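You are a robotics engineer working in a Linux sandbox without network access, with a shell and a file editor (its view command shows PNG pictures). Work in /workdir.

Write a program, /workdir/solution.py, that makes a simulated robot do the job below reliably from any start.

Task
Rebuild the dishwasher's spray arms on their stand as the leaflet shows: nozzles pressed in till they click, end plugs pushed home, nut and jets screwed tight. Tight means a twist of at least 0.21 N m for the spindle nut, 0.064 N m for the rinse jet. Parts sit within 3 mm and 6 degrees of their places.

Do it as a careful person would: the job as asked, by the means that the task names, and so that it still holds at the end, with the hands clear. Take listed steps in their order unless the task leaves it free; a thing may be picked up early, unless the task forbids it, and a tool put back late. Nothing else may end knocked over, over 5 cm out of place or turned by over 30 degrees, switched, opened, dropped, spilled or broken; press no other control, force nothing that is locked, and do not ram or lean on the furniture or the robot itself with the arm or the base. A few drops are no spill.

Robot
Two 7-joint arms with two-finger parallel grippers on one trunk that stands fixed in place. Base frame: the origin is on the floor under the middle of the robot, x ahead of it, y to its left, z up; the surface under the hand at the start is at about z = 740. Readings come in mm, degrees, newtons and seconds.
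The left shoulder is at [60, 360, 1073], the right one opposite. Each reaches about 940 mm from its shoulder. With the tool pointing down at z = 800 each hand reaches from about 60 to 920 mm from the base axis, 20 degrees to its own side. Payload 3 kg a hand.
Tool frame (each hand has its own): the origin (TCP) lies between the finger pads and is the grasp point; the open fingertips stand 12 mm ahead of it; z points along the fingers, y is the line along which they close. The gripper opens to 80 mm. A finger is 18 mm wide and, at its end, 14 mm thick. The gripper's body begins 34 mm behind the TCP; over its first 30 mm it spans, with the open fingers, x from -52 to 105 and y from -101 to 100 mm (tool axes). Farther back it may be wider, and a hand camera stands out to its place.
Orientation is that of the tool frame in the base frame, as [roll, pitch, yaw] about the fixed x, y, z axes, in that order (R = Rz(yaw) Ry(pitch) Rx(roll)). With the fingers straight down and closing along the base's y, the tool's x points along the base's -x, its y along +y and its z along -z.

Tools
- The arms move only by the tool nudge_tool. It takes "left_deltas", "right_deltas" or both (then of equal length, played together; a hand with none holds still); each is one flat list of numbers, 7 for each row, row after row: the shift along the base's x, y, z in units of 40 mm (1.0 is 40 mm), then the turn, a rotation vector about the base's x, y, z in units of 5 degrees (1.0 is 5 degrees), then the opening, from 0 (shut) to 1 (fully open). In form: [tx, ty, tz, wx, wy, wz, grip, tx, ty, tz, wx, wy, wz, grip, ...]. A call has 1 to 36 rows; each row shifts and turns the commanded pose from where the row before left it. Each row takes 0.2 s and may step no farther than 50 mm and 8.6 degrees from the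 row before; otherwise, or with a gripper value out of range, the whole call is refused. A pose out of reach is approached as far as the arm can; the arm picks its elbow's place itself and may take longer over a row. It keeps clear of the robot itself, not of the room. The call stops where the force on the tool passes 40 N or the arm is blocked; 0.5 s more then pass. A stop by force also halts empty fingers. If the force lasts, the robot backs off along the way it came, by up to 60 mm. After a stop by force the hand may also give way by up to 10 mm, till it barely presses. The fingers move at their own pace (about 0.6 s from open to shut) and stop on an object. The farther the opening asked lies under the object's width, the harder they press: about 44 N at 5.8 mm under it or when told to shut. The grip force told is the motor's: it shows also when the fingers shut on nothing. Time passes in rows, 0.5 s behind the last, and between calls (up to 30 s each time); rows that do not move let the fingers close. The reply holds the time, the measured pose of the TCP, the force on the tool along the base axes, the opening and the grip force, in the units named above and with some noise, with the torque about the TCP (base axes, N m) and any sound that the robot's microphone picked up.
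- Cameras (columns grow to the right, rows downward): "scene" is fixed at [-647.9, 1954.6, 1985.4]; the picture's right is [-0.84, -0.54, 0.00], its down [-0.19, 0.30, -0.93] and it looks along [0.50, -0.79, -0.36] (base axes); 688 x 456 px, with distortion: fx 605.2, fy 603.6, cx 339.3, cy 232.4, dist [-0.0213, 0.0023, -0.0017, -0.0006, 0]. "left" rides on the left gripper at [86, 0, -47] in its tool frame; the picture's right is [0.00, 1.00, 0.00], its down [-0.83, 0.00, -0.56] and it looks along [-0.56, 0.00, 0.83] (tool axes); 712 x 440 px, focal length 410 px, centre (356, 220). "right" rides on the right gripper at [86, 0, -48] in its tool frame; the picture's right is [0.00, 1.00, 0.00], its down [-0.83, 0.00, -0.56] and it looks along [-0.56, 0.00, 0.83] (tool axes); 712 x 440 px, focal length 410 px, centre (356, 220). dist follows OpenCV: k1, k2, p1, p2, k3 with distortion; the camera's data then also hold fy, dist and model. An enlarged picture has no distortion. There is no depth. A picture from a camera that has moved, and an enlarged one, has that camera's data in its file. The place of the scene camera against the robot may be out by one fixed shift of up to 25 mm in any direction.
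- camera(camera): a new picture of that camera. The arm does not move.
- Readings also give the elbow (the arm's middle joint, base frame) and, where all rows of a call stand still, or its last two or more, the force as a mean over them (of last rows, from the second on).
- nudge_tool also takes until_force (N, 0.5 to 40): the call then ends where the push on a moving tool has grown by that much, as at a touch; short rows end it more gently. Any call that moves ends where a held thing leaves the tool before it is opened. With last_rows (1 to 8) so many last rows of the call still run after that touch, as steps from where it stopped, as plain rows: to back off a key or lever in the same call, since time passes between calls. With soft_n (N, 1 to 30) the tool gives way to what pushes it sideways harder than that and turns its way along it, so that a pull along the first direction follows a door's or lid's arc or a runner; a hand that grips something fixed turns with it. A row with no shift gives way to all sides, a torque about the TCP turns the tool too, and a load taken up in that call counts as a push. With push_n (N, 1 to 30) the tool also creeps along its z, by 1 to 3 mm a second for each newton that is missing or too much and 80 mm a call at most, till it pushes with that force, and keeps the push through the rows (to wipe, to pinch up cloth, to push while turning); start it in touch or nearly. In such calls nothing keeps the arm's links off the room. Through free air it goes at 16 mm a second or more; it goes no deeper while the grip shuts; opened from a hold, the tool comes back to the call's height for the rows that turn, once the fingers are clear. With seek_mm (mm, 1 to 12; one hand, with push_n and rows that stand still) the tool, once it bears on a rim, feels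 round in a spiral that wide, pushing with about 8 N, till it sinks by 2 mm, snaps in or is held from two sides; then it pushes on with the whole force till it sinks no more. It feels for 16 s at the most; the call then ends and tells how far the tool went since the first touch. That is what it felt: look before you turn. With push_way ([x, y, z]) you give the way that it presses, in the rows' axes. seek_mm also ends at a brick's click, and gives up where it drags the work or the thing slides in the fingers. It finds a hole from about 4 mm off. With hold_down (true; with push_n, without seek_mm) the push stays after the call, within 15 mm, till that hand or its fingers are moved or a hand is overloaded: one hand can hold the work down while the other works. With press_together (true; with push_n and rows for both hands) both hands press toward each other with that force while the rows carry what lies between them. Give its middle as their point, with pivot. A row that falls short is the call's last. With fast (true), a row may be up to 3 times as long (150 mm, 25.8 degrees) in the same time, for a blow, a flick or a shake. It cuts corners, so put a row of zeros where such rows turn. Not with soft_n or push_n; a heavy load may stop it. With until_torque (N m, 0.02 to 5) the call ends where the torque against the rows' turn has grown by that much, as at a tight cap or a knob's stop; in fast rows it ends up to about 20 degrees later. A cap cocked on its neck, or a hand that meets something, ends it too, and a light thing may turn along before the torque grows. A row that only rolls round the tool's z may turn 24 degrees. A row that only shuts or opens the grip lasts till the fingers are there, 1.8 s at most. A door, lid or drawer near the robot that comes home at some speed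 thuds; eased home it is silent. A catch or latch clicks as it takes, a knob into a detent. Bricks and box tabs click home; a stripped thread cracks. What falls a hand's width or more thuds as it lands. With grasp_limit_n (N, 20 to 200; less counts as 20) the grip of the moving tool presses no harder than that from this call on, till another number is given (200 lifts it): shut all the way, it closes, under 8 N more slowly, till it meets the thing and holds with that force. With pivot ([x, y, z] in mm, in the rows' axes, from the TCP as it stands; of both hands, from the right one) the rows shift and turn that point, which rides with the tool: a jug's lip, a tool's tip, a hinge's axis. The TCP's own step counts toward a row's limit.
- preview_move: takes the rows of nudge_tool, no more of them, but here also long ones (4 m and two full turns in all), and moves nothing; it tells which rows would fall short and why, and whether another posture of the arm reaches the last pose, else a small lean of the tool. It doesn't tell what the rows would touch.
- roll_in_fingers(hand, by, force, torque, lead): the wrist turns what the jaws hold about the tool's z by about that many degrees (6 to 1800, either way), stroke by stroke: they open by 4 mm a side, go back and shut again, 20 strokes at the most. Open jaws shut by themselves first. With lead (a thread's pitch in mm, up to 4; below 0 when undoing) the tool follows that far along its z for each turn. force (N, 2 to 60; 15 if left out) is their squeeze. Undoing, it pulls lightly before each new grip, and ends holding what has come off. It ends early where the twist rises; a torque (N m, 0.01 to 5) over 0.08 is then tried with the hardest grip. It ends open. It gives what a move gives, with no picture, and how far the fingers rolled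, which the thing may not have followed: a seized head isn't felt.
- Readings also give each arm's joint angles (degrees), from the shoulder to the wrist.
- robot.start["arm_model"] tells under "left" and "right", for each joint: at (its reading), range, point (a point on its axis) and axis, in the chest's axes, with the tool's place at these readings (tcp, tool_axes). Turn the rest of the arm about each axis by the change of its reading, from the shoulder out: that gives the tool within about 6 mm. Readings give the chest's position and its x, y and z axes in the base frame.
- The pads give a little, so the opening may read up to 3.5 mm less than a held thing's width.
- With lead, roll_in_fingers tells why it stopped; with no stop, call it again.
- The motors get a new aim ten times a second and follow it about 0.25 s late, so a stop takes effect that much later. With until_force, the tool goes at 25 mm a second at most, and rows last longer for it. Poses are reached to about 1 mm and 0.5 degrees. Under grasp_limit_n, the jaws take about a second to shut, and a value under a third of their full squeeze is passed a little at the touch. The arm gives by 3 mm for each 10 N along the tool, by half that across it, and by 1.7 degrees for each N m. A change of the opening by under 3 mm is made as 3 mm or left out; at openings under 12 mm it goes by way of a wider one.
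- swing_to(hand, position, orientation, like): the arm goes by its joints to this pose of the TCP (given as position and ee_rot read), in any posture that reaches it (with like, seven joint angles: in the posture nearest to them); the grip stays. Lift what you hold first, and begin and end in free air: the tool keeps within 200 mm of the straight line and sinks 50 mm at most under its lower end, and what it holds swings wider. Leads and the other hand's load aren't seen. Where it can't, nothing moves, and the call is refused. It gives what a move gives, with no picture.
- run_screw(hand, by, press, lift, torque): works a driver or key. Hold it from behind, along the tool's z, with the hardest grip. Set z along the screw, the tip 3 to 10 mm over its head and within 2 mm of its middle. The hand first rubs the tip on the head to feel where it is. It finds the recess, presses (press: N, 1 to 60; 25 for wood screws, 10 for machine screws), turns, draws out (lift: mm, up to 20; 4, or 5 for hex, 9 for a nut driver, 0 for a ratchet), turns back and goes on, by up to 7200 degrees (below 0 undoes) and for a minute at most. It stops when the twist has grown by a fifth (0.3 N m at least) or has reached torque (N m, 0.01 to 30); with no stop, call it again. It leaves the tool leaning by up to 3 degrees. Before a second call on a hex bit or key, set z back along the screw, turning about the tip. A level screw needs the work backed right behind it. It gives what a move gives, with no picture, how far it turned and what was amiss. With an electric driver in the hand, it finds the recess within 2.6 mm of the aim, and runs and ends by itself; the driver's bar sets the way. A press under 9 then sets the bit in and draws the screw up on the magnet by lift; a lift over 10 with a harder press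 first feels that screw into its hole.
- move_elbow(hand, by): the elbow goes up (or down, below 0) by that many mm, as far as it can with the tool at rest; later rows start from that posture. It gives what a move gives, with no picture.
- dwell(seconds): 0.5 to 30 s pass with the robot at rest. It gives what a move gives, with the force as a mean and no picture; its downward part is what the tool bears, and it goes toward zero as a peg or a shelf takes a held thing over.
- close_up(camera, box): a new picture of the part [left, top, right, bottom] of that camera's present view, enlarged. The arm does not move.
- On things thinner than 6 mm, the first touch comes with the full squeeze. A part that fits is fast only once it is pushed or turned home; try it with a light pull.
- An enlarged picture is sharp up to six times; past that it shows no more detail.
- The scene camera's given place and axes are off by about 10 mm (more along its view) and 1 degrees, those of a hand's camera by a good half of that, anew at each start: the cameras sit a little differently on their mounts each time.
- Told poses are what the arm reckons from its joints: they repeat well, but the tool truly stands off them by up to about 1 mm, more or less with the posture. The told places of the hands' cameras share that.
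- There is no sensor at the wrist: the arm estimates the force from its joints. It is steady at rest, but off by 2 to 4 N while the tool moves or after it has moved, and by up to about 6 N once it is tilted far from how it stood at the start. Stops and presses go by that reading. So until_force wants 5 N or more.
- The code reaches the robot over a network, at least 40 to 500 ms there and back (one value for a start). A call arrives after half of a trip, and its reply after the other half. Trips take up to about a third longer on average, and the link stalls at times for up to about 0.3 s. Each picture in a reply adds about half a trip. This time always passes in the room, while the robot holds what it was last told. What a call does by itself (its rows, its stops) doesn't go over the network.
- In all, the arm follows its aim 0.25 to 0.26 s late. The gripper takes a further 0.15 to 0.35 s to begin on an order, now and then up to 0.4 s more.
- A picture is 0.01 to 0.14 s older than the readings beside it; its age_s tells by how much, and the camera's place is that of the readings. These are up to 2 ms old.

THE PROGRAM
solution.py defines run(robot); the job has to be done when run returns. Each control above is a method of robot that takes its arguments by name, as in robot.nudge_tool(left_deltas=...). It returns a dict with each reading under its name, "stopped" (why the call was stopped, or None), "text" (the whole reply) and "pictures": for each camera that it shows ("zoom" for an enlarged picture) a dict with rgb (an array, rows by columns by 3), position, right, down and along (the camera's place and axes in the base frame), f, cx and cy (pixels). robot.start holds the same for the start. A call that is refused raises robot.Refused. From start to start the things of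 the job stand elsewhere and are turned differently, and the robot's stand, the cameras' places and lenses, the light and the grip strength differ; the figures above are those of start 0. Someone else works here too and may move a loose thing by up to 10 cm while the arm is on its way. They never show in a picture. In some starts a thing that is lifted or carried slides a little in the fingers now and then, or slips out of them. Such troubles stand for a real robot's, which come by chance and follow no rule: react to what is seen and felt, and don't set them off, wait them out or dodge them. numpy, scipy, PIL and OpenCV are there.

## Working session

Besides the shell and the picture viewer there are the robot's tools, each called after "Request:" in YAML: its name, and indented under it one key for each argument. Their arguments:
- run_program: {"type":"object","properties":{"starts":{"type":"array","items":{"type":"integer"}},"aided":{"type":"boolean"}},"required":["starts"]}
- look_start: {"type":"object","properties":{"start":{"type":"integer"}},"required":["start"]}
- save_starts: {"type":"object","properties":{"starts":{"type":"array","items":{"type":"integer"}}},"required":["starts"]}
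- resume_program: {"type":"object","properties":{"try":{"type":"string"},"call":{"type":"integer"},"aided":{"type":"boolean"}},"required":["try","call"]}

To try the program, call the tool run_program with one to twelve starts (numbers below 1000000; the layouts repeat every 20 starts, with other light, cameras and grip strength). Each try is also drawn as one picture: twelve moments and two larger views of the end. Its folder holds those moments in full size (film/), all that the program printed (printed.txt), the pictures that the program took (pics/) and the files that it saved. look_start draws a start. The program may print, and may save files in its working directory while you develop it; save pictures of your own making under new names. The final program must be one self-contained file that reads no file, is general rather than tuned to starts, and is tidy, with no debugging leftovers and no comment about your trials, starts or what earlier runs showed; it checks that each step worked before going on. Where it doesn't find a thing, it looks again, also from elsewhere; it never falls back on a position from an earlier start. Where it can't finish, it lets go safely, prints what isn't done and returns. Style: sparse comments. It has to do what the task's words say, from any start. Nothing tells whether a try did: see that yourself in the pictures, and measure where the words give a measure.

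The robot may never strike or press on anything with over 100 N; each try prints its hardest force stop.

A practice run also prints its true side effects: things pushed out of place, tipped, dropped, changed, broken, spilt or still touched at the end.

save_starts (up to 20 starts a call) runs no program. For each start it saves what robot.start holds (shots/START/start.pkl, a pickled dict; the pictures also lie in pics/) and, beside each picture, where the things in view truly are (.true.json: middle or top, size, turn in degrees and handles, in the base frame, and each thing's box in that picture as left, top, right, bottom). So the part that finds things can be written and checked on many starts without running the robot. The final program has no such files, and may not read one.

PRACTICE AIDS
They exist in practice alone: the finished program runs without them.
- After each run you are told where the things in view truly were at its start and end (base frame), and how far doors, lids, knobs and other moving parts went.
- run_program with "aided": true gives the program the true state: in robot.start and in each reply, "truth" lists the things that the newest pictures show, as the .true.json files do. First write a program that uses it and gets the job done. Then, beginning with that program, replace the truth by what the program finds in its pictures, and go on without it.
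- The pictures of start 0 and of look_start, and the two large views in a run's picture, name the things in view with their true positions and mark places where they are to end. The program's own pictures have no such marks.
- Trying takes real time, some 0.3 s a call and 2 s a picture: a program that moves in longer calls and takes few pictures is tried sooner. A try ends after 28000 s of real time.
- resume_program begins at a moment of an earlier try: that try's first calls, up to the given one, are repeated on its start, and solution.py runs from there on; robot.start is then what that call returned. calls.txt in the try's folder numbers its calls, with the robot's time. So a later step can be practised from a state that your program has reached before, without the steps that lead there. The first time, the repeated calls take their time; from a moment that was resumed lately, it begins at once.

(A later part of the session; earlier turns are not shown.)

```bash
cd /workdir; cat src/c_fit.py
```

```text
# ---------------------------------------------------------------- pictures

def edge_field(tone):
    """Edge directions as doubled angles, so that both polarities count alike."""
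    smooth = cv2.GaussianBlur(tone, (0, 0), 0.7)
    gx, gy = (cv2.Sobel(smooth, cv2.CV_32F, *d, scale=1 / 8) for d in ((1, 0), (0, 1)))
    xx, yy, xy = (gx * gx).mean(2), (gy * gy).mean(2), (gx * gy).mean(2)
    return np.dstack([xx - yy, 2 * xy]) / (xx + yy + 0.015 ** 2)[..., None]


def hues(rgb):
    r, g, b = cv2.split(np.log(rgb.astype(np.float32) + 8))
    return np.dstack([r - g, b - g, (r + g + b) / 3])


def colour_cast(rgb):
    """How far a camera's colours are off, judged by the bench's wood."""
    off = hues(rgb[::4, ::4]).reshape(-1, 3) - WOOD
    wood = (np.abs(off) < vec(0.13, 0.15, 0.45)).all(1)
    return np.median(off[wood], 0) * vec(1, 1, 0) if wood.mean() > 0.1 else np.zeros(3)


class Sight:
    """A camera at a pose, with the things that may stand in its way."""

    def __init__(self, camera, blockers, f=410.0, centre=(356, 220), size=(712, 440)):
        self.camera, self.blockers, self.f = camera, list(blockers), f
        self.centre, self.size = vec(*centre) - 0.5, vec(*size)

    def project(self, points):
        q = (np.asarray(points) - self.camera.p) @ self.camera.R
        return self.centre + self.f * q[..., :2] / np.maximum(q[..., 2:], 1.0)

    def inside(self, uv, border=3):
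        return np.all((uv >= border) & (uv < self.size - border), -1)

    def scale(self, point):
        """Pixels for each mm at that point."""
        return self.f / max((point - self.camera.p) @ self.camera.R[:, 2], 1.0)

    def scale_of(self, shape, pose):
        cloud = pose(shape.cloud)
        inside = self.inside(self.project(cloud))
        return self.scale((cloud[inside] if inside.any() else cloud).mean(0))

    def shows(self, points, blockers=()):
        seen = self.inside(self.project(points))
        for shape, pose in self.blockers + list(blockers):
            back, sight = pose.inv(), points - self.camera.p
            to = pose(shape.middle) - self.camera.p
            share = np.clip(sight @ to / np.sum(sight ** 2, 1), 0, 1)
            near = seen & (np.linalg.norm(share[:, None] * sight - to, axis=1) < shape.radius)
            if near.any():
                seen[near] = ~shape.hides(back(self.camera.p), back(points[near]))
        return seen


class View(Sight):
    """A picture from a hand's camera."""

    def __init__(self, picture, tool, mount, blockers=(), cast=None):
        self.rgb, self.tool = np.asarray(picture['rgb'], np.uint8), tool
        super().__init__(tool @ mount, blockers, picture['f'], (picture['cx'], picture['cy']), self.rgb.shape[1::-1])
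        self.cast = colour_cast(self.rgb) if cast is None else cast
        self.tone = cv2.GaussianBlur(np.log(self.rgb.astype(np.float32) + 25), (0, 0), 0.9)
        self._slopes, self._likeness = None, {}

    def read(self, image, uv):
        uv = np.asarray(uv, np.float32)
        flat = uv.reshape(-1, 2)
        padded = np.zeros((-(-max(len(flat), 1) // 512) * 512, 2), np.float32)
        padded[:len(flat)] = flat
        got = cv2.remap(image, padded.reshape(-1, 512, 2), None, cv2.INTER_LINEAR, borderMode=cv2.BORDER_REPLICATE)
        return got.reshape(len(padded), -1)[:len(flat)].reshape(uv.shape[:-1] + image.shape[2:])

    def slopes(self, blur):
        if self._slopes is None:
            self._slopes = edge_field(self.tone)
        return cv2.GaussianBlur(self._slopes, (0, 0), blur) * np.float32(np.hypot(1, blur / 2))

    def likeness(self, colour):
        """How well each pixel has that colour, from 0 to 1."""
        if colour not in self._likeness:
            mean, spread = COLOURS[colour]
            off = (hues(cv2.GaussianBlur(self.rgb, (0, 0), 0.8)) - self.cast - mean) / spread
            self._likeness[colour] = (1 / (1 + (np.sum(off ** 2, 2) / 2) ** 2)).astype(np.float32)
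        return self._likeness[colour]

    def outline(self, shape, pose, blockers=(), spacing=6.0):
        """The shape's visible edge points and tangents, in its own frame."""
        return shape.edges(pose.inv()(self.camera.p), spacing / self.scale_of(shape, pose), lambda p: self.shows(pose(p), blockers))

    def normals(self, points, tangents):
        uv = self.project(points)
        along = unit(self.project(points + 0.1 * tangents) - uv)
        return uv, along[..., ::-1] * vec(-1, 1)

    def nearest_edges(self, uv, normal, reach):
        """For each point the offset along its normal to the likeliest edge, and that edge's strength."""
        span = int(np.ceil(2.2 * reach)) + 2
        steps = np.arange(-span, span + 1)
        line = uv[:, None] + steps[:, None] * normal[:, None]
        side = normal[:, None, ::-1] * vec(1, -1)
        profile = sum(self.read(self.tone, line + k * side) for k in (-2, 0, 2)) / 3
        slope = np.sqrt(np.mean((profile[:, 2:] - profile[:, :-2]) ** 2, 2)) / 2
        left, mid, right = slope[:, :-2], slope[:, 1:-1], slope[:, 2:]
        steps = steps[2:-2]
        strength = mid / (mid + 0.015) * ((mid >= left) & (mid > right) & (mid > 0.005))
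        best = np.argmax(strength * np.exp(-0.5 * (steps / reach) ** 2), 1)
        left, mid, right, strength = (a[np.arange(len(uv)), best] for a in (left, mid, right, strength))
        return steps[best] + 0.5 * (right - left) / np.maximum(2 * mid - left - right, 1e-6) * (strength > 0), strength


class Match:
    """Edge points of a shape, paired with the picture's edges."""

    def __init__(self, view, shape, pose, reach, blockers=()):
        self.view, self.reach = view, reach
        self.points, self.tangents = view.outline(shape, pose, blockers)
        uv, self.normal = view.normals(pose(self.points), self.tangents @ pose.R.T)
        self.offset, self.strength = view.nearest_edges(uv, self.normal, reach)
        self.uv = uv + self.offset[:, None] * self.normal
        self.weight = np.sqrt(self.strength)

    def misses(self, pose):
        return np.sum((self.view.project(pose(self.points)) - self.uv) * self.normal, 1)

    def agreement(self, tolerance):
        return self.strength * np.exp(-0.5 * (self.offset / tolerance) ** 2)


def slide(views, shape, pose, offsets, yaws=(0,), grain=1.0, blockers=()):
    """Scores the shape's edges at every shift and yaw; gives an array, yaws by shifts."""
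    score, count = np.zeros((len(yaws), len(offsets))), np.zeros((len(yaws), 1))
    for view in views:
        scale = view.scale_of(shape, pose)
        field = view.slopes(max(0.7, 0.6 * grain * scale))
        for k, yaw in enumerate(yaws):
            turned = Pose(pose.p, rz(yaw) @ pose.R)
            points, tangents = view.outline(shape, turned, blockers, max(5.0, 1.5 * grain * scale))
            points, tangents = (a[::1 + len(a) // 160] for a in (points, tangents))
            if len(points):
                _, n = view.normals(turned(points), tangents @ turned.R.T)
                doubled = np.c_[n[:, 0] ** 2 - n[:, 1] ** 2, 2 * n[:, 0] * n[:, 1]]
                uv = view.project(turned(points) + offsets[:, None])
                score[k] += np.sum(np.sum(view.read(field, uv) * doubled, 2) * view.inside(uv), 1)
                count[k] += len(points)
    return score / np.maximum(count, 8)


def grid(spans, step, axes=np.eye(3)):
    ticks = [np.arange(-round(s / step), round(s / step) + 1) * step for s in spans]
    return np.stack(np.meshgrid(*ticks), -1).reshape(-1, 3) @ axes.T


def fit(views, shape, pose, slack, reach=1.0, blockers=(), axes=np.eye(3)):
    """Draws a pose onto the pictures' edges. slack is its leeway in mm and degrees along axes.

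    Gives the pose and a quality from 0 to 1."""
    basis = np.kron(np.eye(2), axes) * np.asarray(slack, float)
    x = np.zeros(6)
    for share in (1.0, 0.7, 0.45, 0.3, 0.2, 0.15):
        now = pose.nudged(basis @ x)
        matches = [Match(v, shape, now, max(1.3, reach * share * v.scale_of(shape, now)), blockers) for v in views]
        if sum(len(m.points) for m in matches) < 8:
            return pose, 0.0
        weight = np.concatenate([m.weight / m.reach for m in matches])

        def misses(y):
            return np.concatenate([m.misses(pose.nudged(basis @ y)) for m in matches])

        reaches = np.concatenate([np.full(len(m.points), m.reach) for m in matches])
        for _ in range(3):
            r = misses(x)
            J = np.column_stack([(misses(x + 0.01 * e) - r) / 0.01 if s else 0 * r for e, s in zip(np.eye(6), slack)])
            w = (weight / (1 + (r / reaches) ** 2)) ** 2 / 4
            x = x - np.linalg.solve(J.T @ (J * w[:, None]) + np.eye(6), J.T @ (w * r) + x)
    pose = pose.nudged(basis @ x)
    return pose, quality(views, shape, pose, blockers)


def quality(views, shape, pose, blockers=()):
    """The share of the shape's edges that the pictures show. Pictures from several places get more leeway."""
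    leeway = 0.25 if all(norm(v.tool.p - views[0].tool.p) < 5 for v in views) else 1.5
    matches = [Match(v, shape, pose, max(1.0, leeway * v.scale_of(shape, pose)), blockers) for v in views]
    scores = np.concatenate([m.agreement(m.reach) for m in matches])
    across = np.concatenate([np.abs(m.tangents[:, 0]) < 0.9 for m in matches])
    share = scores.sum() / max(len(scores), 20)
    # A long thing's long edges alone don't tell whether it has moved along them.
    return float(min(share, 0.15 + scores[across].mean()) if shape.radius > 50 and across.sum() > 8 else share)


def home_in(views, shape, pose, spans, grain, yaw_span=0.0, blockers=(), axes=np.eye(3), down_to=0.8):
    """Searches the shifts (and yaws) round a pose, from coarse to fine."""
    spans = np.asarray(spans, float)
    while True:
        step = np.degrees(grain / shape.radius)
        yaws = np.arange(-round(yaw_span / step), round(yaw_span / step) + 1) * step
        offsets = grid(spans, grain, axes)
        score = slide(views, shape, pose, offsets, yaws, grain, blockers)
        k, j = np.unravel_index(score.argmax(), score.shape)
        pose = Pose(pose.p + offsets[j], rz(yaws[k]) @ pose.R)
        if grain <= down_to:
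            return pose
        spans, yaw_span, grain = np.minimum(spans, 1.5 * grain), min(yaw_span, step), grain / 2


def tint(views, kind, pose, blockers=()):
    """How well the placed thing shows its colour, from 0 to 1."""
    points, values = pose(kind.core), []
    for view in views:
        values += list(view.read(view.likeness(kind.colour), view.project(points[view.shows(points, blockers)])))
    return float(np.sum(values) / max(len(values), 8))


def standing_out(tone, radius):
    """How far each pixel differs from the ground round it, from 0 to 1."""
    ground = cv2.medianBlur(((tone[1::3, 1::3] - 3.2) * 100).astype(np.uint8), 2 * radius + 1)
    off = np.mean((tone - cv2.resize(ground.astype(np.float32) / 100 + 3.205, tone.shape[1::-1])) ** 2, 2)
    return off / (off + 0.07 ** 2)


class Overhead:
    """Pictures laid on a level plane, where a thing's outline from above can be searched for everywhere."""

    def __init__(self, views, kind, z, step, region, blockers):
        self.step = step
        xs, ys = (np.arange(low, high, step) for low, high in zip(*region))
        self.points = points = np.dstack([*np.meshgrid(xs, ys), np.full((len(ys), len(xs)), z)])
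        total, weights = 0.0, 1e-3
        for view in views:
            uv, coarse = view.project(points), points[1::3, 1::3]
            seen = view.shows(coarse.reshape(-1, 3), blockers).reshape(coarse.shape[:2]).astype(np.float32)
            seen = cv2.resize(cv2.erode(seen, np.ones((3, 3))), (len(xs), len(ys)))
            weight = (seen * unit(view.camera.p - points)[..., 2] ** 10).astype(np.float32)[..., None]
            tone = view.read(cv2.GaussianBlur(view.tone, (0, 0), 0.3 * step), uv)
            edges, colour = edge_field(tone), view.read(view.likeness(kind.colour), uv)
            edges -= 0.8 * cv2.GaussianBlur(edges, (0, 0), 3)
            if kind.shape.radius < 50:
                colour *= standing_out(tone, int(17 / step))
            total, weights = total + weight * np.dstack([edges, colour]), weights + weight
        self.fields = total / weights

    def score(self, shape, R):
        half = int((shape.radius + norm(shape.middle)) / self.step) + 5
        size, pose = 2 * half + 1, Pose(R=R)
        points, tangents = shape.edges(R.T @ EZ * 1e4, self.step)
        points, (tx, ty, _) = pose(points), (tangents @ R.T).T
        cells = tuple(np.round(points[:, 1::-1] / self.step).astype(int).T + half)
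        stamps = np.zeros((3, size, size), np.float32)
        np.add.at(stamps[0], cells, (ty * ty - tx * tx) / len(points))
        np.add.at(stamps[1], cells, -2 * tx * ty / len(points))
        for hull in shape.hulls:
            cv2.fillConvexPoly(stamps[2], cv2.convexHull(np.round(pose(hull)[:, :2] / self.step + half).astype(np.int32)), 1)
        around = cv2.dilate(stamps[2], np.ones((9, 9))) - cv2.dilate(stamps[2], np.ones((3, 3)))
        stamps[2] = 0.6 * stamps[2] / stamps[2].sum() - 0.4 * around / around.sum()
        return sum(cv2.filter2D(field, -1, cv2.GaussianBlur(stamp, (0, 0), 0.6), borderType=cv2.BORDER_CONSTANT)
                   for field, stamp in zip(cv2.split(self.fields), stamps))


def guesses(views, kind, rest, floor, region, count, blockers=(), free=None):
    """The likeliest places of a thing that rests that way on that height; free tells where it may lie."""
    shape = LEAFLET_FOOT if kind.shape is LEAFLET else kind.shape
    step = float(np.clip(shape.radius / 50, 1.5, 3.5))
    widest = max((rest(h) for h in shape.hulls), key=lambda h: np.ptp(h[:, :2], axis=0).prod())
    top = widest[:, 2].max() - (0 if abs(rest.R[2, 2]) > 0.99 else 0.35 * np.ptp(widest[:, 2]))
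    if free:
        xy = np.moveaxis(np.mgrid[tuple(slice(low, high, 10) for low, high in zip(*region))], 0, -1)
        xy = xy[free(xy, floor)]
        if not len(xy):
            return []
        region = xy.min(0) - 15, xy.max(0) + 15
    plane = Overhead(views, kind, floor + top, step, region, blockers)
    if free:
        plane.fields[~free(plane.points, floor)] = 0
    period = 360 / kind.order if abs(rest.R[2, 2]) > 0.99 else 360
    yaws = np.linspace(0, period, int(np.ceil(np.radians(period) * shape.radius / (3 * step))), endpoint=False)
    best, best_yaw = np.full(plane.points.shape[:2], -9.0), np.zeros(plane.points.shape[:2])
    for yaw in yaws:
        score = plane.score(shape, rz(yaw) @ rest.R)
        best_yaw[score > best] = yaw
        best = np.maximum(best, score)
    found = []
    while len(found) < count and best.max() > 0.1:
        j, i = np.unravel_index(best.argmax(), best.shape)
        found.append(Pose((*plane.points[j, i, :2], floor), rz(best_yaw[j, i])) @ rest)
        cv2.circle(best, (int(i), int(j)), int(min(0.7 * shape.radius, 0.5 * np.ptp(shape.cloud, axis=0)[:2].min()) / step), -9, -1)
    return found


def find_mount(views, poses):
    """Where the camera sits on the hand, from the stand's pose in each view and from the open fingers.

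    Gives the mount, the stand's pose and by how many mm the views disagree."""
    stand = Pose((*poses[0].p[:2], TABLE), rz(poses[0].yaw))
    matches, fingers, x = [Match(v, STAND, p, 1.5) for v, p in zip(views, poses)], [], np.zeros(15)
    leeway = vec(30, 30, 30, 3, 3, 3, 99, 99, 0.5, 0.2, 0.2, 99, 0.6, 0.6, 0.6)

    def misses(y):
        for view in views:
            view.camera = view.tool @ MOUNT.nudged(y[:6])
        return np.concatenate([0.3 * m.weight * m.misses(stand.nudged(y[6:12])) for m in matches] + [y / leeway] +
                              [0.2 * m.weight * m.misses(m.view.tool @ Pose(y[12:])) for m in fingers])

    for reach in (7, 3, 1.5, None):
        x = least_squares(misses, x, loss='soft_l1', f_scale=0.2).x
        misses(x)
        if reach:
            fingers = [Match(v, v.blockers[0][0], v.tool @ Pose(x[12:]), reach) for v in views]
    stand = stand.nudged(x[6:12])
    scatter = max(np.sqrt(np.average(m.misses(stand) ** 2, weights=m.weight + 1e-6)) / m.view.scale(stand.p) for m in matches)
    return MOUNT.nudged(x[:6]), stand, scatter
```

```bash
cd /workdir; cat src/d_arm.py src/e_site.py
```

```text
# ---------------------------------------------------------------- the arms

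class Trouble(Exception):
    """A step didn't go as planned."""


def stance(yaw, pitch=0.0):
    """Tool axes: fingers down, the camera behind; a positive pitch raises the camera."""
    return rz(yaw) @ ry(pitch) @ DOWN


def lean_and_yaw(R):
    lean = swing(-EZ, R[:, 2])
    return turn_of(lean), heading((lean.T @ R @ DOWN)[:, 0])


def straight(a, b, step, step_angle=7.5):
    gap = a.gap(b)
    n = max(1, int(np.ceil(max(norm(gap[:3]) / step, norm(gap[3:]) / step_angle))))
    return [a.toward(b, (k + 1) / n) for k in range(n)]


class Arm:
    def __init__(self, robot, side):
        self.robot, self.side, self.sign = robot, side, 1 if side == 'left' else -1
        model, chest = robot.start['arm_model'][side], vec(*robot.start['chest position'])
        self.rest, self.limits = vec(*model['at']), np.array(model['range'], float)
        self.pivots, self.axes = np.array(model['point']) + chest, unit(model['axis'])
        self.opening, self.mount, self.cast = 80.0, MOUNT, None
        self.load, self.came_from, self.clicked = None, None, False
        self.note(robot.start)
        self.rest_pose = self.aim = self.pose

    def note(self, reply):
        self.clicked |= bool(re.search(r'heard:.*(snap|click)', reply.get('text', '')))
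        angles = reply[self.side + '_ee_rot']
        self.pose = Pose(reply[self.side + '_position'], Rotation.from_euler('xyz', angles, degrees=True).as_matrix())
        self.width = reply[self.side + '_width']
        self.force = vec(*reply[self.side + '_wrist_force'])
        self.joints = vec(*reply[self.side + '_joint angles'])
        return reply

    def bearing(self, p):
        return heading(p - self.pivots[0])

    def solve(self, poses):
        """Joint angles for the poses, and the room that is left to the limits (degrees; below 0: out of reach)."""
        goal_p, goal_R = np.array([t.p for t in poses]), np.array([t.R for t in poses])
        q = np.tile(self.rest, (len(poses), 1))
        swivel = np.array([self.bearing(p) for p in goal_p]) - self.bearing(self.rest_pose.p)
        yaws = np.array([lean_and_yaw(R)[1] for R in goal_R]) - lean_and_yaw(self.rest_pose.R)[1]
        q[:, 0] += swivel * np.sign(self.axes[0, 2])
        q[:, 6] += (yaws - swivel) * np.sign(self.axes[6, 2])
        middle = self.limits[6].mean()
        for _ in range(30):
            R, p, axes, pivots = np.tile(np.eye(3), (len(q), 1, 1)), np.zeros((len(q), 3)), [], []
            for axis, pivot, dq in zip(self.axes, self.pivots, (q - self.rest).T):
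                axes.append(R @ axis)
                pivots.append(R @ pivot + p)
                R = R @ turn(np.outer(dq, axis))
                p = pivots[-1] - R @ pivot
            p, R = R @ self.rest_pose.p + p, R @ self.rest_pose.R
            miss = np.c_[(goal_p - p) / 300, np.radians(turn_of(goal_R @ R.transpose(0, 2, 1)))]
            J = np.stack([np.c_[np.cross(a, p - c) / 300, a] for a, c in zip(axes, pivots)], 2)
            dq = np.degrees(np.einsum('nij,ni->nj', J, np.linalg.solve(
                J @ J.transpose(0, 2, 1) + 0.002 * np.eye(6), miss[..., None])[..., 0]))
            q += dq / np.maximum(1, np.abs(dq).max(1, keepdims=True) / 15)
        q[:, 6] = middle + wrap(q[:, 6] - middle)
        room = np.minimum(q - self.limits[:, 0], self.limits[:, 1] - q).min(1)
        room = np.minimum(room, np.minimum(q[:, 3] - 33, q[:, 5] - 2))
        return q, np.where(np.linalg.norm(miss, axis=1) < 0.004, room, -99)

    def glide(self, a, b, step=40.0):
        """Poses from a to b. The tool passes through upright, and turns the way round that the last joint allows."""
        (lean_a, yaw_a), (lean_b, yaw_b) = lean_and_yaw(a.R), lean_and_yaw(b.R)
        q = self.solve([a, b])[0]
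        last = self.joints[6] if norm(a.gap(self.pose)[3:]) < 5 and norm(a.p[:2] - self.pose.p[:2]) < 60 else q[0, 6]
        needed = (q[1, 6] - last) * np.sign(self.axes[6, 2]) + self.bearing(b.p) - self.bearing(a.p)
        spin = needed + wrap(yaw_b - yaw_a - needed)
        middle = (lean_a + lean_b) / 2 * (norm(lean_a - lean_b) < 25)
        tilt = 2 * max(norm(lean_a - middle), norm(lean_b - middle))
        n = 2 * int(np.ceil(max(norm(b.p - a.p) / step, (abs(spin) + 0.6 * tilt) / 7.5, np.hypot(spin, tilt) / 7, 1) / 2))
        return [Pose(a.p + t * (b.p - a.p), turn(middle + abs(2 * t - 1) * ((lean_a, lean_b)[int(t > 0.5)] - middle)) @ stance(yaw_a + t * spin))
                for t in (np.arange(n) + 1) / n]

    def rows(self, poses):
        gaps = [a.gap(b) for a, b in zip([self.aim] + poses, poses)]
        return [float(x) for g in gaps for x in (*g[:3] / 40, *g[3:] / 5, self.opening / 80)]

    def can(self, poses):
        reply = self.robot.preview_move(**{self.side + '_deltas': self.rows(poses)})
        return self.side + ' hand would fall short' not in reply

    def play(self, poses, **options):
        """Runs through the poses, one for each row. Gives the reason if it was stopped."""
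        for k in range(0, len(poses), 36):
            part = poses[k:k + 36]
            stopped = self.note(self.robot.nudge_tool(**{self.side + '_deltas': self.rows(part)}, **options))['stopped']
            self.aim = self.pose if stopped else part[-1]
            if stopped:
                return stopped

    def fly(self, poses, settle=2):
        """A move through free air; the aim is kept in step with where the tool gets to."""
        stopped = self.play(poses + poses[-1:] * settle)
        gap = self.aim.gap(self.pose)
        astray = max(norm(gap[:3]) / 2, norm(gap[3:]))
        self.aim = self.aim.toward(self.pose, 1.0 if astray > 1 else 0.4)
        if stopped or astray > 5:
            raise Trouble(f'the {self.side} arm did not get through ({stopped or "out of reach"})')

    def move(self, goal, step=30.0, within=None):
        self.fly(straight(self.aim, goal, step))
        for _ in range(3):
            gap = self.pose.gap(goal)
            if within is None or max(norm(gap[:3]), norm(gap[3:])) < within:
                break
            self.fly([self.aim.nudged(gap)])

    def press(self, shift, force, step):
        """Moves straight by that shift, or till a touch. Gives whether it touched."""
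        return bool(self.play(straight(self.aim, self.aim.shifted(shift), step), until_force=force))

    def feel(self, way):
        """Feels round for the hole that the held part has missed."""
        self.play([self.aim] * 4, push_n=9, push_way=[float(x) for x in way], seek_mm=3)
        self.aim = self.pose

    def ease(self):
        """Stops pushing."""
        self.play([self.pose] * 2)

    def back_off(self, shift):
        self.play(straight(self.aim, self.pose.shifted(shift), 8))
        self.aim = self.pose

    def twist(self, by, torque, lead):
        """Screws the part between the fingers in. Gives the robot's account of it."""
        reply = self.note(self.robot.roll_in_fingers(hand=self.side, by=by, force=15, torque=torque, lead=lead))
        self.aim, self.opening = self.pose, self.width
        return reply['text']

    def unwind(self):
        """Brings a high arm back to its usual posture if it has drifted into another."""
        goal = Pose((480, self.sign * 380, 1050), stance(0))
        usual = self.solve([self.pose, goal])[0]
        if np.abs(self.joints - usual[0]).max() > 50 or self.joints[5] < 2:
            self.note(self.robot.swing_to(hand=self.side, position=goal.p.tolist(), orientation=[180, 0, 180], like=usual[1].tolist()))
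            self.aim = self.pose

    def set_jaws(self, opening, **options):
        self.opening = float(np.clip(opening, 0, 80))
        self.play([self.aim] * 2, **options)

    def outline(self, load=None):
        """Points on the hand and on what it holds, in the tool's frame."""
        load = load or self.load
        return np.vstack([HAND[::3], finger_points(max(self.width, self.opening))] + ([load[1](load[0].shape.cloud)] if load else []))

    def blockers(self, tool):
        return [(finger_shape(self.width), tool)] + ([(self.load[0].shape, tool @ self.load[1])] if self.load else [])

    def would_see(self, tool, points):
        """Whether the points would be in the picture, past the fingers and the load, with the tool in that pose."""
        return Sight(tool @ self.mount, self.blockers(tool)).shows(points).all()

    def look(self, points=None):
        """A picture from the hand's camera; with points, an enlarged one of them."""
        camera, box = self.pose @ self.mount, None
        if points is not None:
            q = camera.inv()(points)
            uv = np.clip(vec(356, 220) + 410 * q[:, :2] / np.maximum(q[:, 2:], 10), 0, (712, 440))
            half = vec(356, 220) * np.clip(np.max((np.ptp(uv, axis=0) + 12) / (712, 440)), 1 / 6, 1)
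            middle = np.clip((uv.min(0) + uv.max(0)) / 2, half, (712, 440) - half)
            box = [int(x) for x in (*middle - half, *middle + half)] if half[0] < 320 else None
        if box:
            picture = self.robot.close_up(camera=self.side, box=box)['pictures']['zoom']
        else:
            picture = self.robot.camera(camera=self.side)['pictures'][self.side]
        axes = Rotation.from_matrix(np.column_stack([picture[k] for k in ('right', 'down', 'along')])).as_matrix()
        tool = Pose(self.pose.p, axes @ MOUNT.R.T)
        return View(picture, tool, self.mount, self.blockers(tool), self.cast)
# ---------------------------------------------------------------- what stands where

BENCH = (vec(180, -760), vec(1140, 760))
FLOORS = (TABLE + BOARD_TOP, TABLE, TABLE + PLATE_TOP)
STOCK = dict(stand=1, leaflet=1, board=2, blue=4, red=2, plug=2, ring=1, jet=2, wash=1, rinse=1, coupling=1, bush=1, nut=1)


class Thing:
    """One thing on the bench. Once it is fitted, its pose is kept relative to its host."""

    def __init__(self, kind):
        self.kind, self.shape, self.name = kind, kind.shape, kind.name
        self.host = self.local = None
        self.lost, self.held = True, False

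    @property
    def pose(self):
        return self.host.pose @ self.local if self.host else self.local

    @property
    def middle(self):
        return self.pose(self.shape.middle)

    @property
    def present(self):
        return not (self.lost or self.held) and (not self.host or self.host.present)

    def place(self, pose):
        self.local, self.lost = self.host.pose.inv() @ pose if self.host else pose, False

    def attach(self, host):
        pose, self.host = self.pose, host
        self.place(pose)

    def lose(self):
        self.attach(None)
        self.lost, self.held = True, False

    def rides_on(self, other):
        return self.host is not None and (self.host is other or self.host.rides_on(other))


class Terrain:
    """A height map in millimetre cells. What clears it can also be lowered and lifted straight."""

    def __init__(self, bodies):
        self.size = (BENCH[1] - BENCH[0]).astype(int)
        self.maps = {0: np.full(self.size, TABLE, np.float32)}
        for shape, pose in bodies:
            cloud = pose(shape.cloud)
            (i0, j0), (i1, j1) = self.cells(cloud.min(0) - 2), self.cells(cloud.max(0) + 2)
            xy = np.mgrid[i0:i1 + 1, j0:j1 + 1].reshape(2, -1).T + BENCH[0]
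            patch = self.maps[0][i0:i1 + 1, j0:j1 + 1]
            patch[:] = np.maximum(patch, shape.heights(pose, xy).reshape(patch.shape))

    def cells(self, points):
        return np.clip((points[..., :2] - BENCH[0] + 0.5).astype(int), 0, self.size - 1)

    def height(self, points, margin=0):
        if margin not in self.maps:
            disc = cv2.getStructuringElement(cv2.MORPH_ELLIPSE if margin < 12 else cv2.MORPH_RECT, (2 * margin + 1,) * 2)
            self.maps[margin] = cv2.dilate(self.maps[0], disc)
        cells = self.cells(points)
        return self.maps[margin][cells[..., 0], cells[..., 1]]

    def headroom(self, points, margin):
        """For each set of points, the least height over whatever stands within the margin."""
        return (points[..., 2] - self.height(points, margin)).min(-1)

    def level_with(self, points, floor):
        return np.abs(self.height(points, 2) - floor) < 1.5


class Site:
    def __init__(self):
        self.things = [Thing(KINDS[name]) for name, count in STOCK.items() for _ in range(count)]

    def all(self, kind):
        return [t for t in self.things if t.kind is kind]

    def bodies(self, but=None):
        return [(t.shape, t.pose) for t in self.things if t is not but and t.present]

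    def terrain(self, but=None):
        return Terrain(self.bodies(but))

    def settle(self, views, thing, pose, spread=4.0):
        """Sharpens a guess of a resting thing. Gives its pose and how well the pictures bear it out."""
        kind, shape, level = thing.kind, thing.shape, abs(pose.R[2, 2]) > 0.99
        blockers = [(t.shape, pose @ thing.pose.inv() @ t.pose if t.rides_on(thing) else t.pose)
                    for t in self.things if t is not thing and (t.present or t.rides_on(thing))]
        views = [v for v in views if v.shows(pose(shape.cloud[::5]), blockers).mean() > (0.02 if thing.host else 0.15)]
        if not views:
            return pose, None
        spun = not level or kind.order < 24
        grain = float(np.clip(spread / 3, 1.0, shape.radius / 8))
        spin = 180 if spread > shape.radius / 2 and not level else np.degrees(spread / shape.radius) + 4 * (shape is RINSE_ARM)
        pose = home_in(views, shape, pose, (spread, spread, 0), grain, spun * spin, blockers)
        pose, merit = fit(views, shape, pose, (2, 2, 0.2, 0, 0, spun * (2 if thing.host else 5)), 1.5, blockers)
        return pose, merit * min(1.0, tint(views, kind, pose, blockers) / 0.5)

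    def find(self, views, kind, usual=True, region=BENCH):
        """Looks for the lost things of a kind: where they are kept, or in any way that they can lie."""
        lost = [t for t in self.all(kind) if t.lost and not t.held]
        if not lost:
            return
        terrain, found = self.terrain(), []
        tall = [(shape, pose) for shape, pose in self.bodies() if shape is not BOARD]
        ways = list(itertools.product(kind.rests, FLOORS))
        if not kind.grips:
            ways = [(kind.rests[0], TABLE)]
        elif usual:
            ways = [(kind.rests[0], FLOORS[0])] + [(kind.rests[1], TABLE)] * (kind.shape is NOZZLE)
        for rest, floor in ways:
            if kind.stem and rest is kind.rests[0] and floor != FLOORS[0]:
                continue
            for guess in guesses(views, kind, rest, floor, region, len(lost) + 3, tall, terrain.level_with):
                pose, merit = self.settle(views, lost[0], guess, 4 if kind.grips else 12)
                if merit and merit > 0.42:
                    found.append((merit, pose))
        for merit, pose in sorted(found, key=lambda f: -f[0]):
            middle = pose(kind.shape.middle)
            if lost and all(norm((t.middle - middle)[:2]) > kind.shape.radius for t in self.all(kind) if t.present):
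                log('found', kind.name, ps(pose), round(merit, 2))
                thing = min(lost, key=lambda t: norm(t.middle - middle) if t.pose else np.inf)
                lost.remove(thing)
                if kind.shape is STAND and thing.pose and pose.R[:, 0] @ thing.pose.R[:, 0] < 0:
                    pose = pose @ Pose(R=rz(180))
                thing.place(pose)
```

```bash
cd /workdir; cat src/f_plan.py src/g_crew.py
```

```text
# ---------------------------------------------------------------- choosing grasps

PAD = 3.25
PITCH_STEP, YAW_STEP, STEEPEST = 7.5, 15, 52.5


def on_axis(p, R):
    """Whether a grasp lets the wrist turn the part about its own axis."""
    return (np.abs(p[..., :2]).max(-1) < 0.5) & (R[..., 2, 2] < -0.999)


class Grasps:
    """Tool poses in a part's frame, with their widths and a cost for how poorly they hold."""

    def __init__(self, kind):
        p, R, width, cost = [], [], [], []
        for grip in kind.grips:
            u, v = (a.ravel() for a in np.meshgrid(*[np.linspace(-h, h, 13 if h else 1) for h in grip.half]))
            for tilt, flip in itertools.product(np.arange(0, 360, PITCH_STEP), (0, 180)):
                axes = ry(tilt) @ rz(flip)
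                for side, back in itertools.product((0, -2.5, 2.5, -5, 5), np.arange(0, 10.6, 1.3)):
                    patch = (np.c_[u, 0 * u, v] @ axes)[:, ::2] + (side, back)
                    patch = patch[(np.abs(patch).max(1) < 8.2) & (np.abs(patch).sum(1) < 14)]
                    extent = norm(np.ptp(patch, axis=0)) if len(patch) else 0
                    if extent >= min(5.0, 1.6 * max(grip.half)):
                        tool = grip.frame @ Pose(axes @ vec(-side, 0, -back - PAD), axes)
                        p.append(tool.p), R.append(tool.R), width.append(grip.width)
                        cost.append(0.2 * max(0, 13 - extent) + 0.05 * norm(patch.mean(0)) + 0.03 * abs(side)
                                    + 0.02 * norm(grip.frame.p - kind.shape.middle) + grip.cost)
        self.p, self.R, self.width, self.cost = map(np.array, (p, R, width, cost))
        if kind.shape in THREADS:
            self.cost += 5 * ~on_axis(self.p, self.R)


class Plan:
    """Which arm takes a thing how, and where the thing goes with that grasp."""

    def __init__(self, cost, arm, grasp, width, start, gap, goal):
        self.cost, self.arm, self.grasp, self.width = cost, arm, grasp, width
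        self.start, self.gap, self.goal = start, gap, goal
        self.seat = self.lands = None


def yaw_and_pitch(R):
    yaw = np.arctan2(-R[..., 0, 1], R[..., 1, 1])
    return np.degrees(yaw), np.degrees(np.arctan2(-R[..., 0, 2] * np.cos(yaw) - R[..., 1, 2] * np.sin(yaw), -R[..., 2, 2]))


def placed(points, p, R):
    return np.einsum('nij,kj->nki', R.astype(np.float32), points.astype(np.float32), optimize=True) + p[:, None].astype(np.float32)


class Planner:
    def __init__(self, arms, site):
        self.arms, self.site, self.tables, self.sets = arms, site, {}, {}

    def grasps(self, kind):
        if kind not in self.sets:
            self.sets[kind] = Grasps(kind)
        return self.sets[kind]

    def reach(self, arm, point, R):
        """The cost table for the arm's stances at a point, and where the tool axes R fall in it."""
        key = arm.side, *np.round(point / 12)
        pitches = np.arange(-STEEPEST, STEEPEST + 1, PITCH_STEP)
        if key not in self.tables:
            stances = [stance(y, p) for y in range(0, 360, YAW_STEP) for p in pitches]
            room = arm.solve([Pose(point - 8 * S[:, 2] + 6 * EZ, S) for S in stances])[1].reshape(-1, len(pitches))
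            self.tables[key] = np.where(room < 4, np.inf, 0.08 * np.maximum(0, 22 - room) + 0.002 * np.maximum(0, 60 - room))
        yaw, pitch = yaw_and_pitch(R)
        return self.tables[key], (np.round(yaw / YAW_STEP).astype(int) % (360 // YAW_STEP),
                                  np.clip(np.round((pitch + STEEPEST) / PITCH_STEP).astype(int), 0, len(pitches) - 1))

    def shun(self, arm, point, R, cost):
        """Notes a stance that didn't work, so that another is tried next."""
        table, (i, j) = self.reach(arm, point, R)
        table[i, j] += cost
        table[np.arange(i - 1, i + 2) % len(table), max(0, j - 1):j + 2] += 1.5

    @staticmethod
    def crowding(terrain, p, R, width, gaps):
        """A cost for how near the hand comes to things, infinite where it would touch."""
        cost = np.zeros(len(p))
        tests = [(None, gap, 1, 1.0, np.inf) for gap in gaps] + [(HAND[::9], 0, 3, 2.0, np.inf), (HAND, 0, 3, 2.0, np.inf)]
        tests += [(None, gaps[-1], 2, 2.0, 0.5), (HAND, 0, 6, 5.0, 1.0), (HAND[::2], 0, 11, 9.0, 0.5)]
        for points, gap, margin, above, penalty in tests:
            for w in np.unique(width):
                cloud, todo = finger_points(w + 2 * gap) if points is None else points, (width == w) & (cost < np.inf)
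                for k in np.array_split(np.flatnonzero(todo), 1 + todo.sum() * len(cloud) // 1000000):
                    cost[k[terrain.headroom(placed(cloud, p[k], R[k]), margin) < above]] += penalty
        return cost

    def options(self, kind, poses, terrain, gaps, allowed=True, staying=False):
        """For each arm and grasp, the least cost of holding a thing in all the poses, and in which of its turns."""
        g = self.grasps(kind)
        turns = np.array(kind.turns)
        up = poses[0].R[2] @ turns
        upright = (np.abs(up @ g.R[:, :, 1].T) < 0.125) & (up @ g.R[:, :, 2].T < -np.cos(np.radians(STEEPEST + 1)))
        s, k = np.nonzero(upright & allowed)
        R, point = poses[0].R @ turns[s] @ g.R[k], poses[0](kind.shape.middle)
        reach = {}
        for arm in self.arms:
            strain = np.max([table[at] for table, at in (self.reach(arm, pose(kind.shape.middle), R) for pose in poses)], 0)
            away = np.abs(wrap(yaw_and_pitch(R)[0] - yaw_and_pitch(arm.pose.R)[0]))
            reach[arm] = strain + (0.004 if staying else 0.001) * away + 0.001 * max(0, -arm.sign * point[1])
        cost = np.where(np.min(list(reach.values()), 0) < np.inf, (yaw_and_pitch(R)[1] / 35) ** 2, np.inf)
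        for pose in poses:
            ok = cost < np.inf
            p = pose(np.einsum('nij,nj->ni', turns[s[ok]], g.p[k[ok]]))
            cost[ok] += self.crowding(terrain, p, R[ok], g.width[k[ok]], gaps)
        best = {}
        for arm in self.arms:
            table = np.full(upright.shape, np.inf)
            table[s, k] = cost + reach[arm]
            best[arm] = table.min(0), table.argmin(0)
        return best

    def pair(self, thing, picks, places, goal):
        g, plans = self.grasps(thing.kind), []
        for arm in self.arms:
            cost = g.cost + picks[arm][0] + places[arm][0]
            k = cost.argmin()
            start, end = (Pose(R=thing.kind.turns[o[arm][1][k]]) for o in (picks, places))
            plans.append(Plan(cost[k], arm, Pose(g.p[k], g.R[k]), g.width[k], thing.pose @ start, 3.0, goal @ end))
        return min(plans, key=lambda plan: plan.cost)

    def poke(self, arm, point):
        """The best upright pose with the shut fingertips just over a point."""
        R = np.array([stance(yaw) for yaw in range(0, 360, YAW_STEP)])
        table, at = self.reach(arm, point, R)
        p = np.tile(point + 14.5 * EZ, (len(R), 1))
        away = np.abs(wrap(yaw_and_pitch(R)[0] - yaw_and_pitch(arm.pose.R)[0]))
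        k = np.argmin(table[at] + 0.004 * away + np.minimum(self.crowding(self.site.terrain(), p, R, np.zeros(len(R)), [0]), 20))
        return Pose(p[k], R[k])

    def spots(self, terrain, thing, count):
        """Free level places within reach, the roomiest first."""
        xy = np.moveaxis(np.mgrid[330:780:5, -520:520:5], 0, -1)
        things = np.array([t.middle[:2] for t in self.site.things if t.present and t.shape in (BOARD, STAND)])
        apart = np.linalg.norm(xy[:, :, None] - things, axis=-1).min(-1)
        height, score = terrain.height(xy, 3), np.zeros(xy.shape[:2])
        for floor in FLOORS[:2]:
            level = cv2.distanceTransform(terrain.level_with(xy, floor).astype(np.uint8), cv2.DIST_L2, 3) * 5
            free = cv2.distanceTransform((height < floor + 1.5).astype(np.uint8), cv2.DIST_L2, 3) * 5
            score += (level > thing.shape.radius + 12) * (200 + np.minimum(free, 110) + np.minimum(level, 45))
        score -= 0.1 * np.linalg.norm(xy - thing.middle[:2], axis=-1) + 0.1 * np.abs(xy[..., 1]) + 999 * (apart > 210)
        found = []
        while len(found) < count and score.max() > 0:
            i, j = np.unravel_index(score.argmax(), score.shape)
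            found.append(vec(*xy[i, j], height[i, j]))
            cv2.circle(score, (int(j), int(i)), 22, 0, -1)
        return found

    def plan(self, thing, seats):
        """The best way to bring a thing to one of the seats, or else to lay it down so that there is one."""
        kind, full, clear = thing.kind, self.site.terrain(), self.site.terrain(but=thing)
        picks = self.options(kind, [thing.pose], full, [3], staying=True)
        takes = np.min([cost for cost, _ in picks.values()], 0) < np.inf
        plans = []
        for seat in seats:
            plans.append(self.pair(thing, picks, self.options(kind, seat.stations(), clear, [0, 3], takes), seat.pose))
            plans[-1].seat = seat
        best = min(plans, key=lambda plan: plan.cost)
        if best.cost > 12 and not thing.host:
            best = min(best, self.relay(thing, seats, picks, takes, clear), key=lambda plan: plan.cost)
        if best.cost == np.inf:
            raise Trouble(f'found no way to take the {thing.name}')
        tool = best.start @ best.grasp
        if full.headroom(tool(finger_points(best.width + 14)), 2) > 1:
            best.gap = 7.0
        return best

    def relay(self, thing, seats, picks, takes, clear):
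        kind, plans = thing.kind, []
        ends = [self.options(kind, seat.stations(), clear, [0, 3]) for seat in seats[:2]]
        ends = {arm: (np.min([e[arm][0] for e in ends], 0), ends[0][arm][1]) for arm in self.arms}
        fits = np.min([cost for cost, _ in ends.values()], 0) < np.inf
        costs = self.grasps(kind).cost + np.min([cost for cost, _ in picks.values()], 0)
        takes = takes & (costs <= np.sort(costs)[120])
        for spot, (laid, rest) in itertools.product(self.spots(clear, thing, 4), kind.lays):
            period = 360 / kind.order if abs(rest.R[2, 2]) > 0.99 else 360
            for yaw in np.arange(0, period, 30):
                there = Pose(spot, rz(yaw))
                first = self.pair(thing, picks, self.options(kind, [there @ laid], clear, [3], takes), there @ laid)
                if first.cost < np.inf:
                    then = self.pair(thing, self.options(kind, [there @ rest], clear, [3], fits), ends, Pose())
                    first.cost += 2 + min(then.cost, 30)
                    first.lands = there @ rest
                    plans.append(first)
        return min(plans, key=lambda plan: plan.cost, default=Plan(np.inf, *[None] * 6))


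class Seat:
    """Where a part belongs on its host, and how far before that it meets its hole or shaft."""

    def __init__(self, kind, host, at, lead, R=None):
        self.kind, self.host, self.at, self.lead = KINDS[kind], host, Pose(at, R), lead
        self.on_spindle = norm(self.at.p[:2]) < 1
        self.part, self.done = None, False

    @property
    def pose(self):
        pose = self.host.pose @ self.at
        if self.on_spindle:
            pose.p[:2] = (self.host.host or self.host).pose.p[:2]
        return pose

    @property
    def way(self):
        return self.pose.R[:, 2] if self.kind.shape is PLUG else -EZ

    @property
    def mouth(self):
        """The hole, or the spindle's top."""
        if self.on_spindle:
            return self.pose.p + self.lead * EZ
        return self.pose.p + self.way * 14 * (self.kind.shape is PLUG)

    def short(self, pose):
        """How far a part in that pose still has to go."""
        return float((self.pose.p - pose.p) @ self.way)

    def stations(self):
        """The poses in which the hand has to have room. A nozzle can be let go short of its seat, and pressed after."""
        befores = {PLUG: (0, self.lead + 6), NOZZLE: (3,)}.get(self.kind.shape, (0,))
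        return [self.pose.shifted(-self.way * before) for before in befores]
# ---------------------------------------------------------------- moving about and looking

SURVEY = ((510, 380, 31), (660, 350, 18), (620, 100, 8), (510, 110, 29))
FRINGES = ((400, 130, 40), (400, 420, 40), (560, 560, 30), (720, 480, 0), (720, 200, -10))
SURE = 0.42


def around(point, size):
    return point + grid((size,) * 3, size)


class Crew:
    """The two arms and what they know of the bench."""

    def __init__(self, robot):
        self.robot, self.site = robot, Site()
        self.arms = [Arm(robot, 'right'), Arm(robot, 'left')]
        self.planner = Planner(self.arms, self.site)
        self.stand = self.site.things[0]

    def route(self, arm, start, goal, load=None, margin=15):
        """Up, across and down, clear of everything known."""
        terrain, points = self.site.terrain(but=load and load[0]), arm.outline(load)
        top = float(max(p.p[2] + margin - terrain.headroom(p(points), margin) for p in [start] + arm.glide(start, goal)))
        over, above = (Pose((*p.p[:2], max(top, p.p[2])), p.R) for p in (start, goal))
        up, down = straight(start, over, 35) + [over], [above] + straight(above, goal, 30)
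        return (up if top > start.p[2] else []) + arm.glide(over, above) + (down if top > goal.p[2] else [])

    def park(self, arm):
        goal = Pose((400, arm.sign * 480, 1050), stance(0))
        if norm(arm.pose.p - goal.p) > 10:
            arm.fly(self.route(arm, arm.aim, Pose((*arm.aim.p[:2], max(arm.aim.p[2], 940)), arm.aim.R)), settle=0)
            arm.fly(self.route(arm, arm.aim, goal), settle=0)

    def travel(self, arm, goal, margin=15):
        self.park(self.arms[arm is self.arms[0]])
        arm.fly(self.route(arm, arm.aim, goal, arm.load, margin))

    def nearest_arm(self, point):
        return min(self.arms, key=lambda arm: norm(arm.pivots[0] - point) + 0.2 * norm(arm.pose.p - point))

    def gaze(self, arm, point, yaw, pitch, distance):
        """Takes a picture with the point in its middle, from the nearest stance that the arm can take."""
        changes = sorted(itertools.product(range(-120, 121, 30), range(0, -61, -10)), key=lambda c: abs(c[0]) / 10 - c[1])
        stances = [stance(arm.bearing(point) + yaw + more_yaw, pitch + more_pitch) for more_yaw, more_pitch in changes]
        poses = [Pose(point - R @ (MOUNT.p + distance * MOUNT.R[:, 2]), R) for R in stances]
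        terrain = self.site.terrain()
        for pose, room in zip(poses, arm.solve(poses)[1]):
            if room > 8 and terrain.headroom(pose(arm.outline()), 15) > 12:
                self.travel(arm, pose)
                return arm.look()
        raise Trouble('found no place to look from')

    def scan(self, arm, places=SURVEY):
        views = []
        arm.opening = 80.0
        for x, y, pitch in places:
            self.travel(arm, Pose((x, arm.sign * y, 1060), stance(0, pitch)))
            views.append(arm.look())
        if arm.cast is None:
            arm.cast = np.median([v.cast for v in views], 0)
        for view in views:
            view.cast = arm.cast
        return views

    def spot_stand(self, view):
        """The stand's pose as a camera sees it whose mount isn't known yet."""
        for guess in [self.stand.pose] * bool(self.stand.pose) + [None]:
            guess = guess or (guesses([view], self.stand.kind, Pose(), TABLE, BENCH, 1) or [Pose()])[0]
            pose = home_in([view], STAND, guess, (24, 24, 24), 4, 3)
            pose, merit = fit([view], STAND, pose, (3, 3, 3, 1, 1, 1), 1.5)
            if merit > 0.5:
                return pose

    def calibrate(self, arm, views):
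        best = np.inf
        for _ in range(4):
            seen = next(filter(None, map(self.spot_stand, views[::-1])), None)
            if not seen:
                views = self.scan(arm)
                continue
            self.stand.place(Pose((*seen.p[:2], TABLE), rz(seen.yaw)))
            middle, views, poses = seen.p * (1, 1, 0) + EZ * (TABLE + 25), [], []
            for yaw, pitch, distance in ((0, -15, 270), (-65, 0, 250), (65, 0, 250), (0, 15, 290)):
                views.append(self.gaze(arm, middle, yaw, pitch, distance))
                poses.append(self.spot_stand(views[-1]))
            if all(poses):
                mount, pose, scatter = find_mount(views, poses)
                log('mount', arm.side, MOUNT.gap(mount), ps(pose), scatter)
                if scatter < best:
                    best, arm.mount = scatter, mount
                    self.stand.place(pose)
                if scatter < 1.25:
                    break
        if best > 2:
            raise Trouble('could not see the stand well enough to trust the cameras')

    def survey(self):
        views = []
        for arm in self.arms:
            arm.move(Pose((*arm.aim.p[:2], 1060), arm.aim.R))
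        for arm in self.arms:
            own = self.scan(arm)
            self.calibrate(arm, own)
            for view in own:
                view.camera = view.tool @ arm.mount
            views += own
        self.park(self.arms[1])
        self.refresh(views)

    def sight(self, thing, views, spread=4.0):
        """Checks a resting thing against pictures and notes its pose. Gives whether it is there (None: not in view)."""
        pose, merit = max((self.site.settle(views, thing, guess, spread) for guess in thing.kind.rockings(thing.pose)),
                          key=lambda found: found[1] or 0)
        log('sight', views[0].n, thing.name, thing.pose.gap(pose), merit and round(merit, 2))
        DRAW.append((views[0].n, thing.name, pose.p, pose.R))
        if merit and merit > SURE:
            thing.place(pose)
        return merit and merit > SURE

    def sight_near(self, view, point, but=None):
        for thing in self.site.things:
            if thing.present and thing is not but and not thing.host:
                if np.linalg.norm(thing.pose(thing.shape.cloud) - point, axis=1).min() < 70:
                    self.sight(thing, [view])

    def refresh(self, views, region=BENCH, usual=True):
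        """Brings what is known in line with new pictures."""
        for thing in self.site.things:
            if thing.present and not thing.host and thing.shape is not LEAFLET:
                core = thing.pose(thing.kind.core)
                plain = [v for v in views if v.shows(core, self.site.bodies(but=thing)).mean() > 0.6]
                thing.lost = bool(plain) and not self.sight(thing, plain)
        for name in STOCK:
            self.site.find(views, KINDS[name], usual, region)

    def search(self, thing, views=()):
        """Looks for a lost thing: round its last place from several sides, then all over the bench."""
        views = list(views)
        if thing.pose:
            last, reach = thing.middle, 130 + thing.shape.radius
            last[2] = min(last[2], FLOORS[0])
            region = np.maximum(last[:2] - reach, BENCH[0]), np.minimum(last[:2] + reach, BENCH[1])
            arm = next((arm for arm in self.arms if arm.load), None) or self.nearest_arm(last)
            arm.opening = 0.0 if arm.load else 80.0
            for yaw in (0, 60, -60):
                views.append(self.gaze(arm, last, yaw, 15, 350))
                self.refresh(views, region, usual=False)
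                if not thing.lost:
                    return
        for places in (SURVEY, FRINGES) * (not any(arm.load for arm in self.arms)):
            self.refresh([view for arm in self.arms for view in self.scan(arm, places)], usual=False)
            if not thing.lost:
                return
        raise Trouble(f'could not find the {thing.name}')
```

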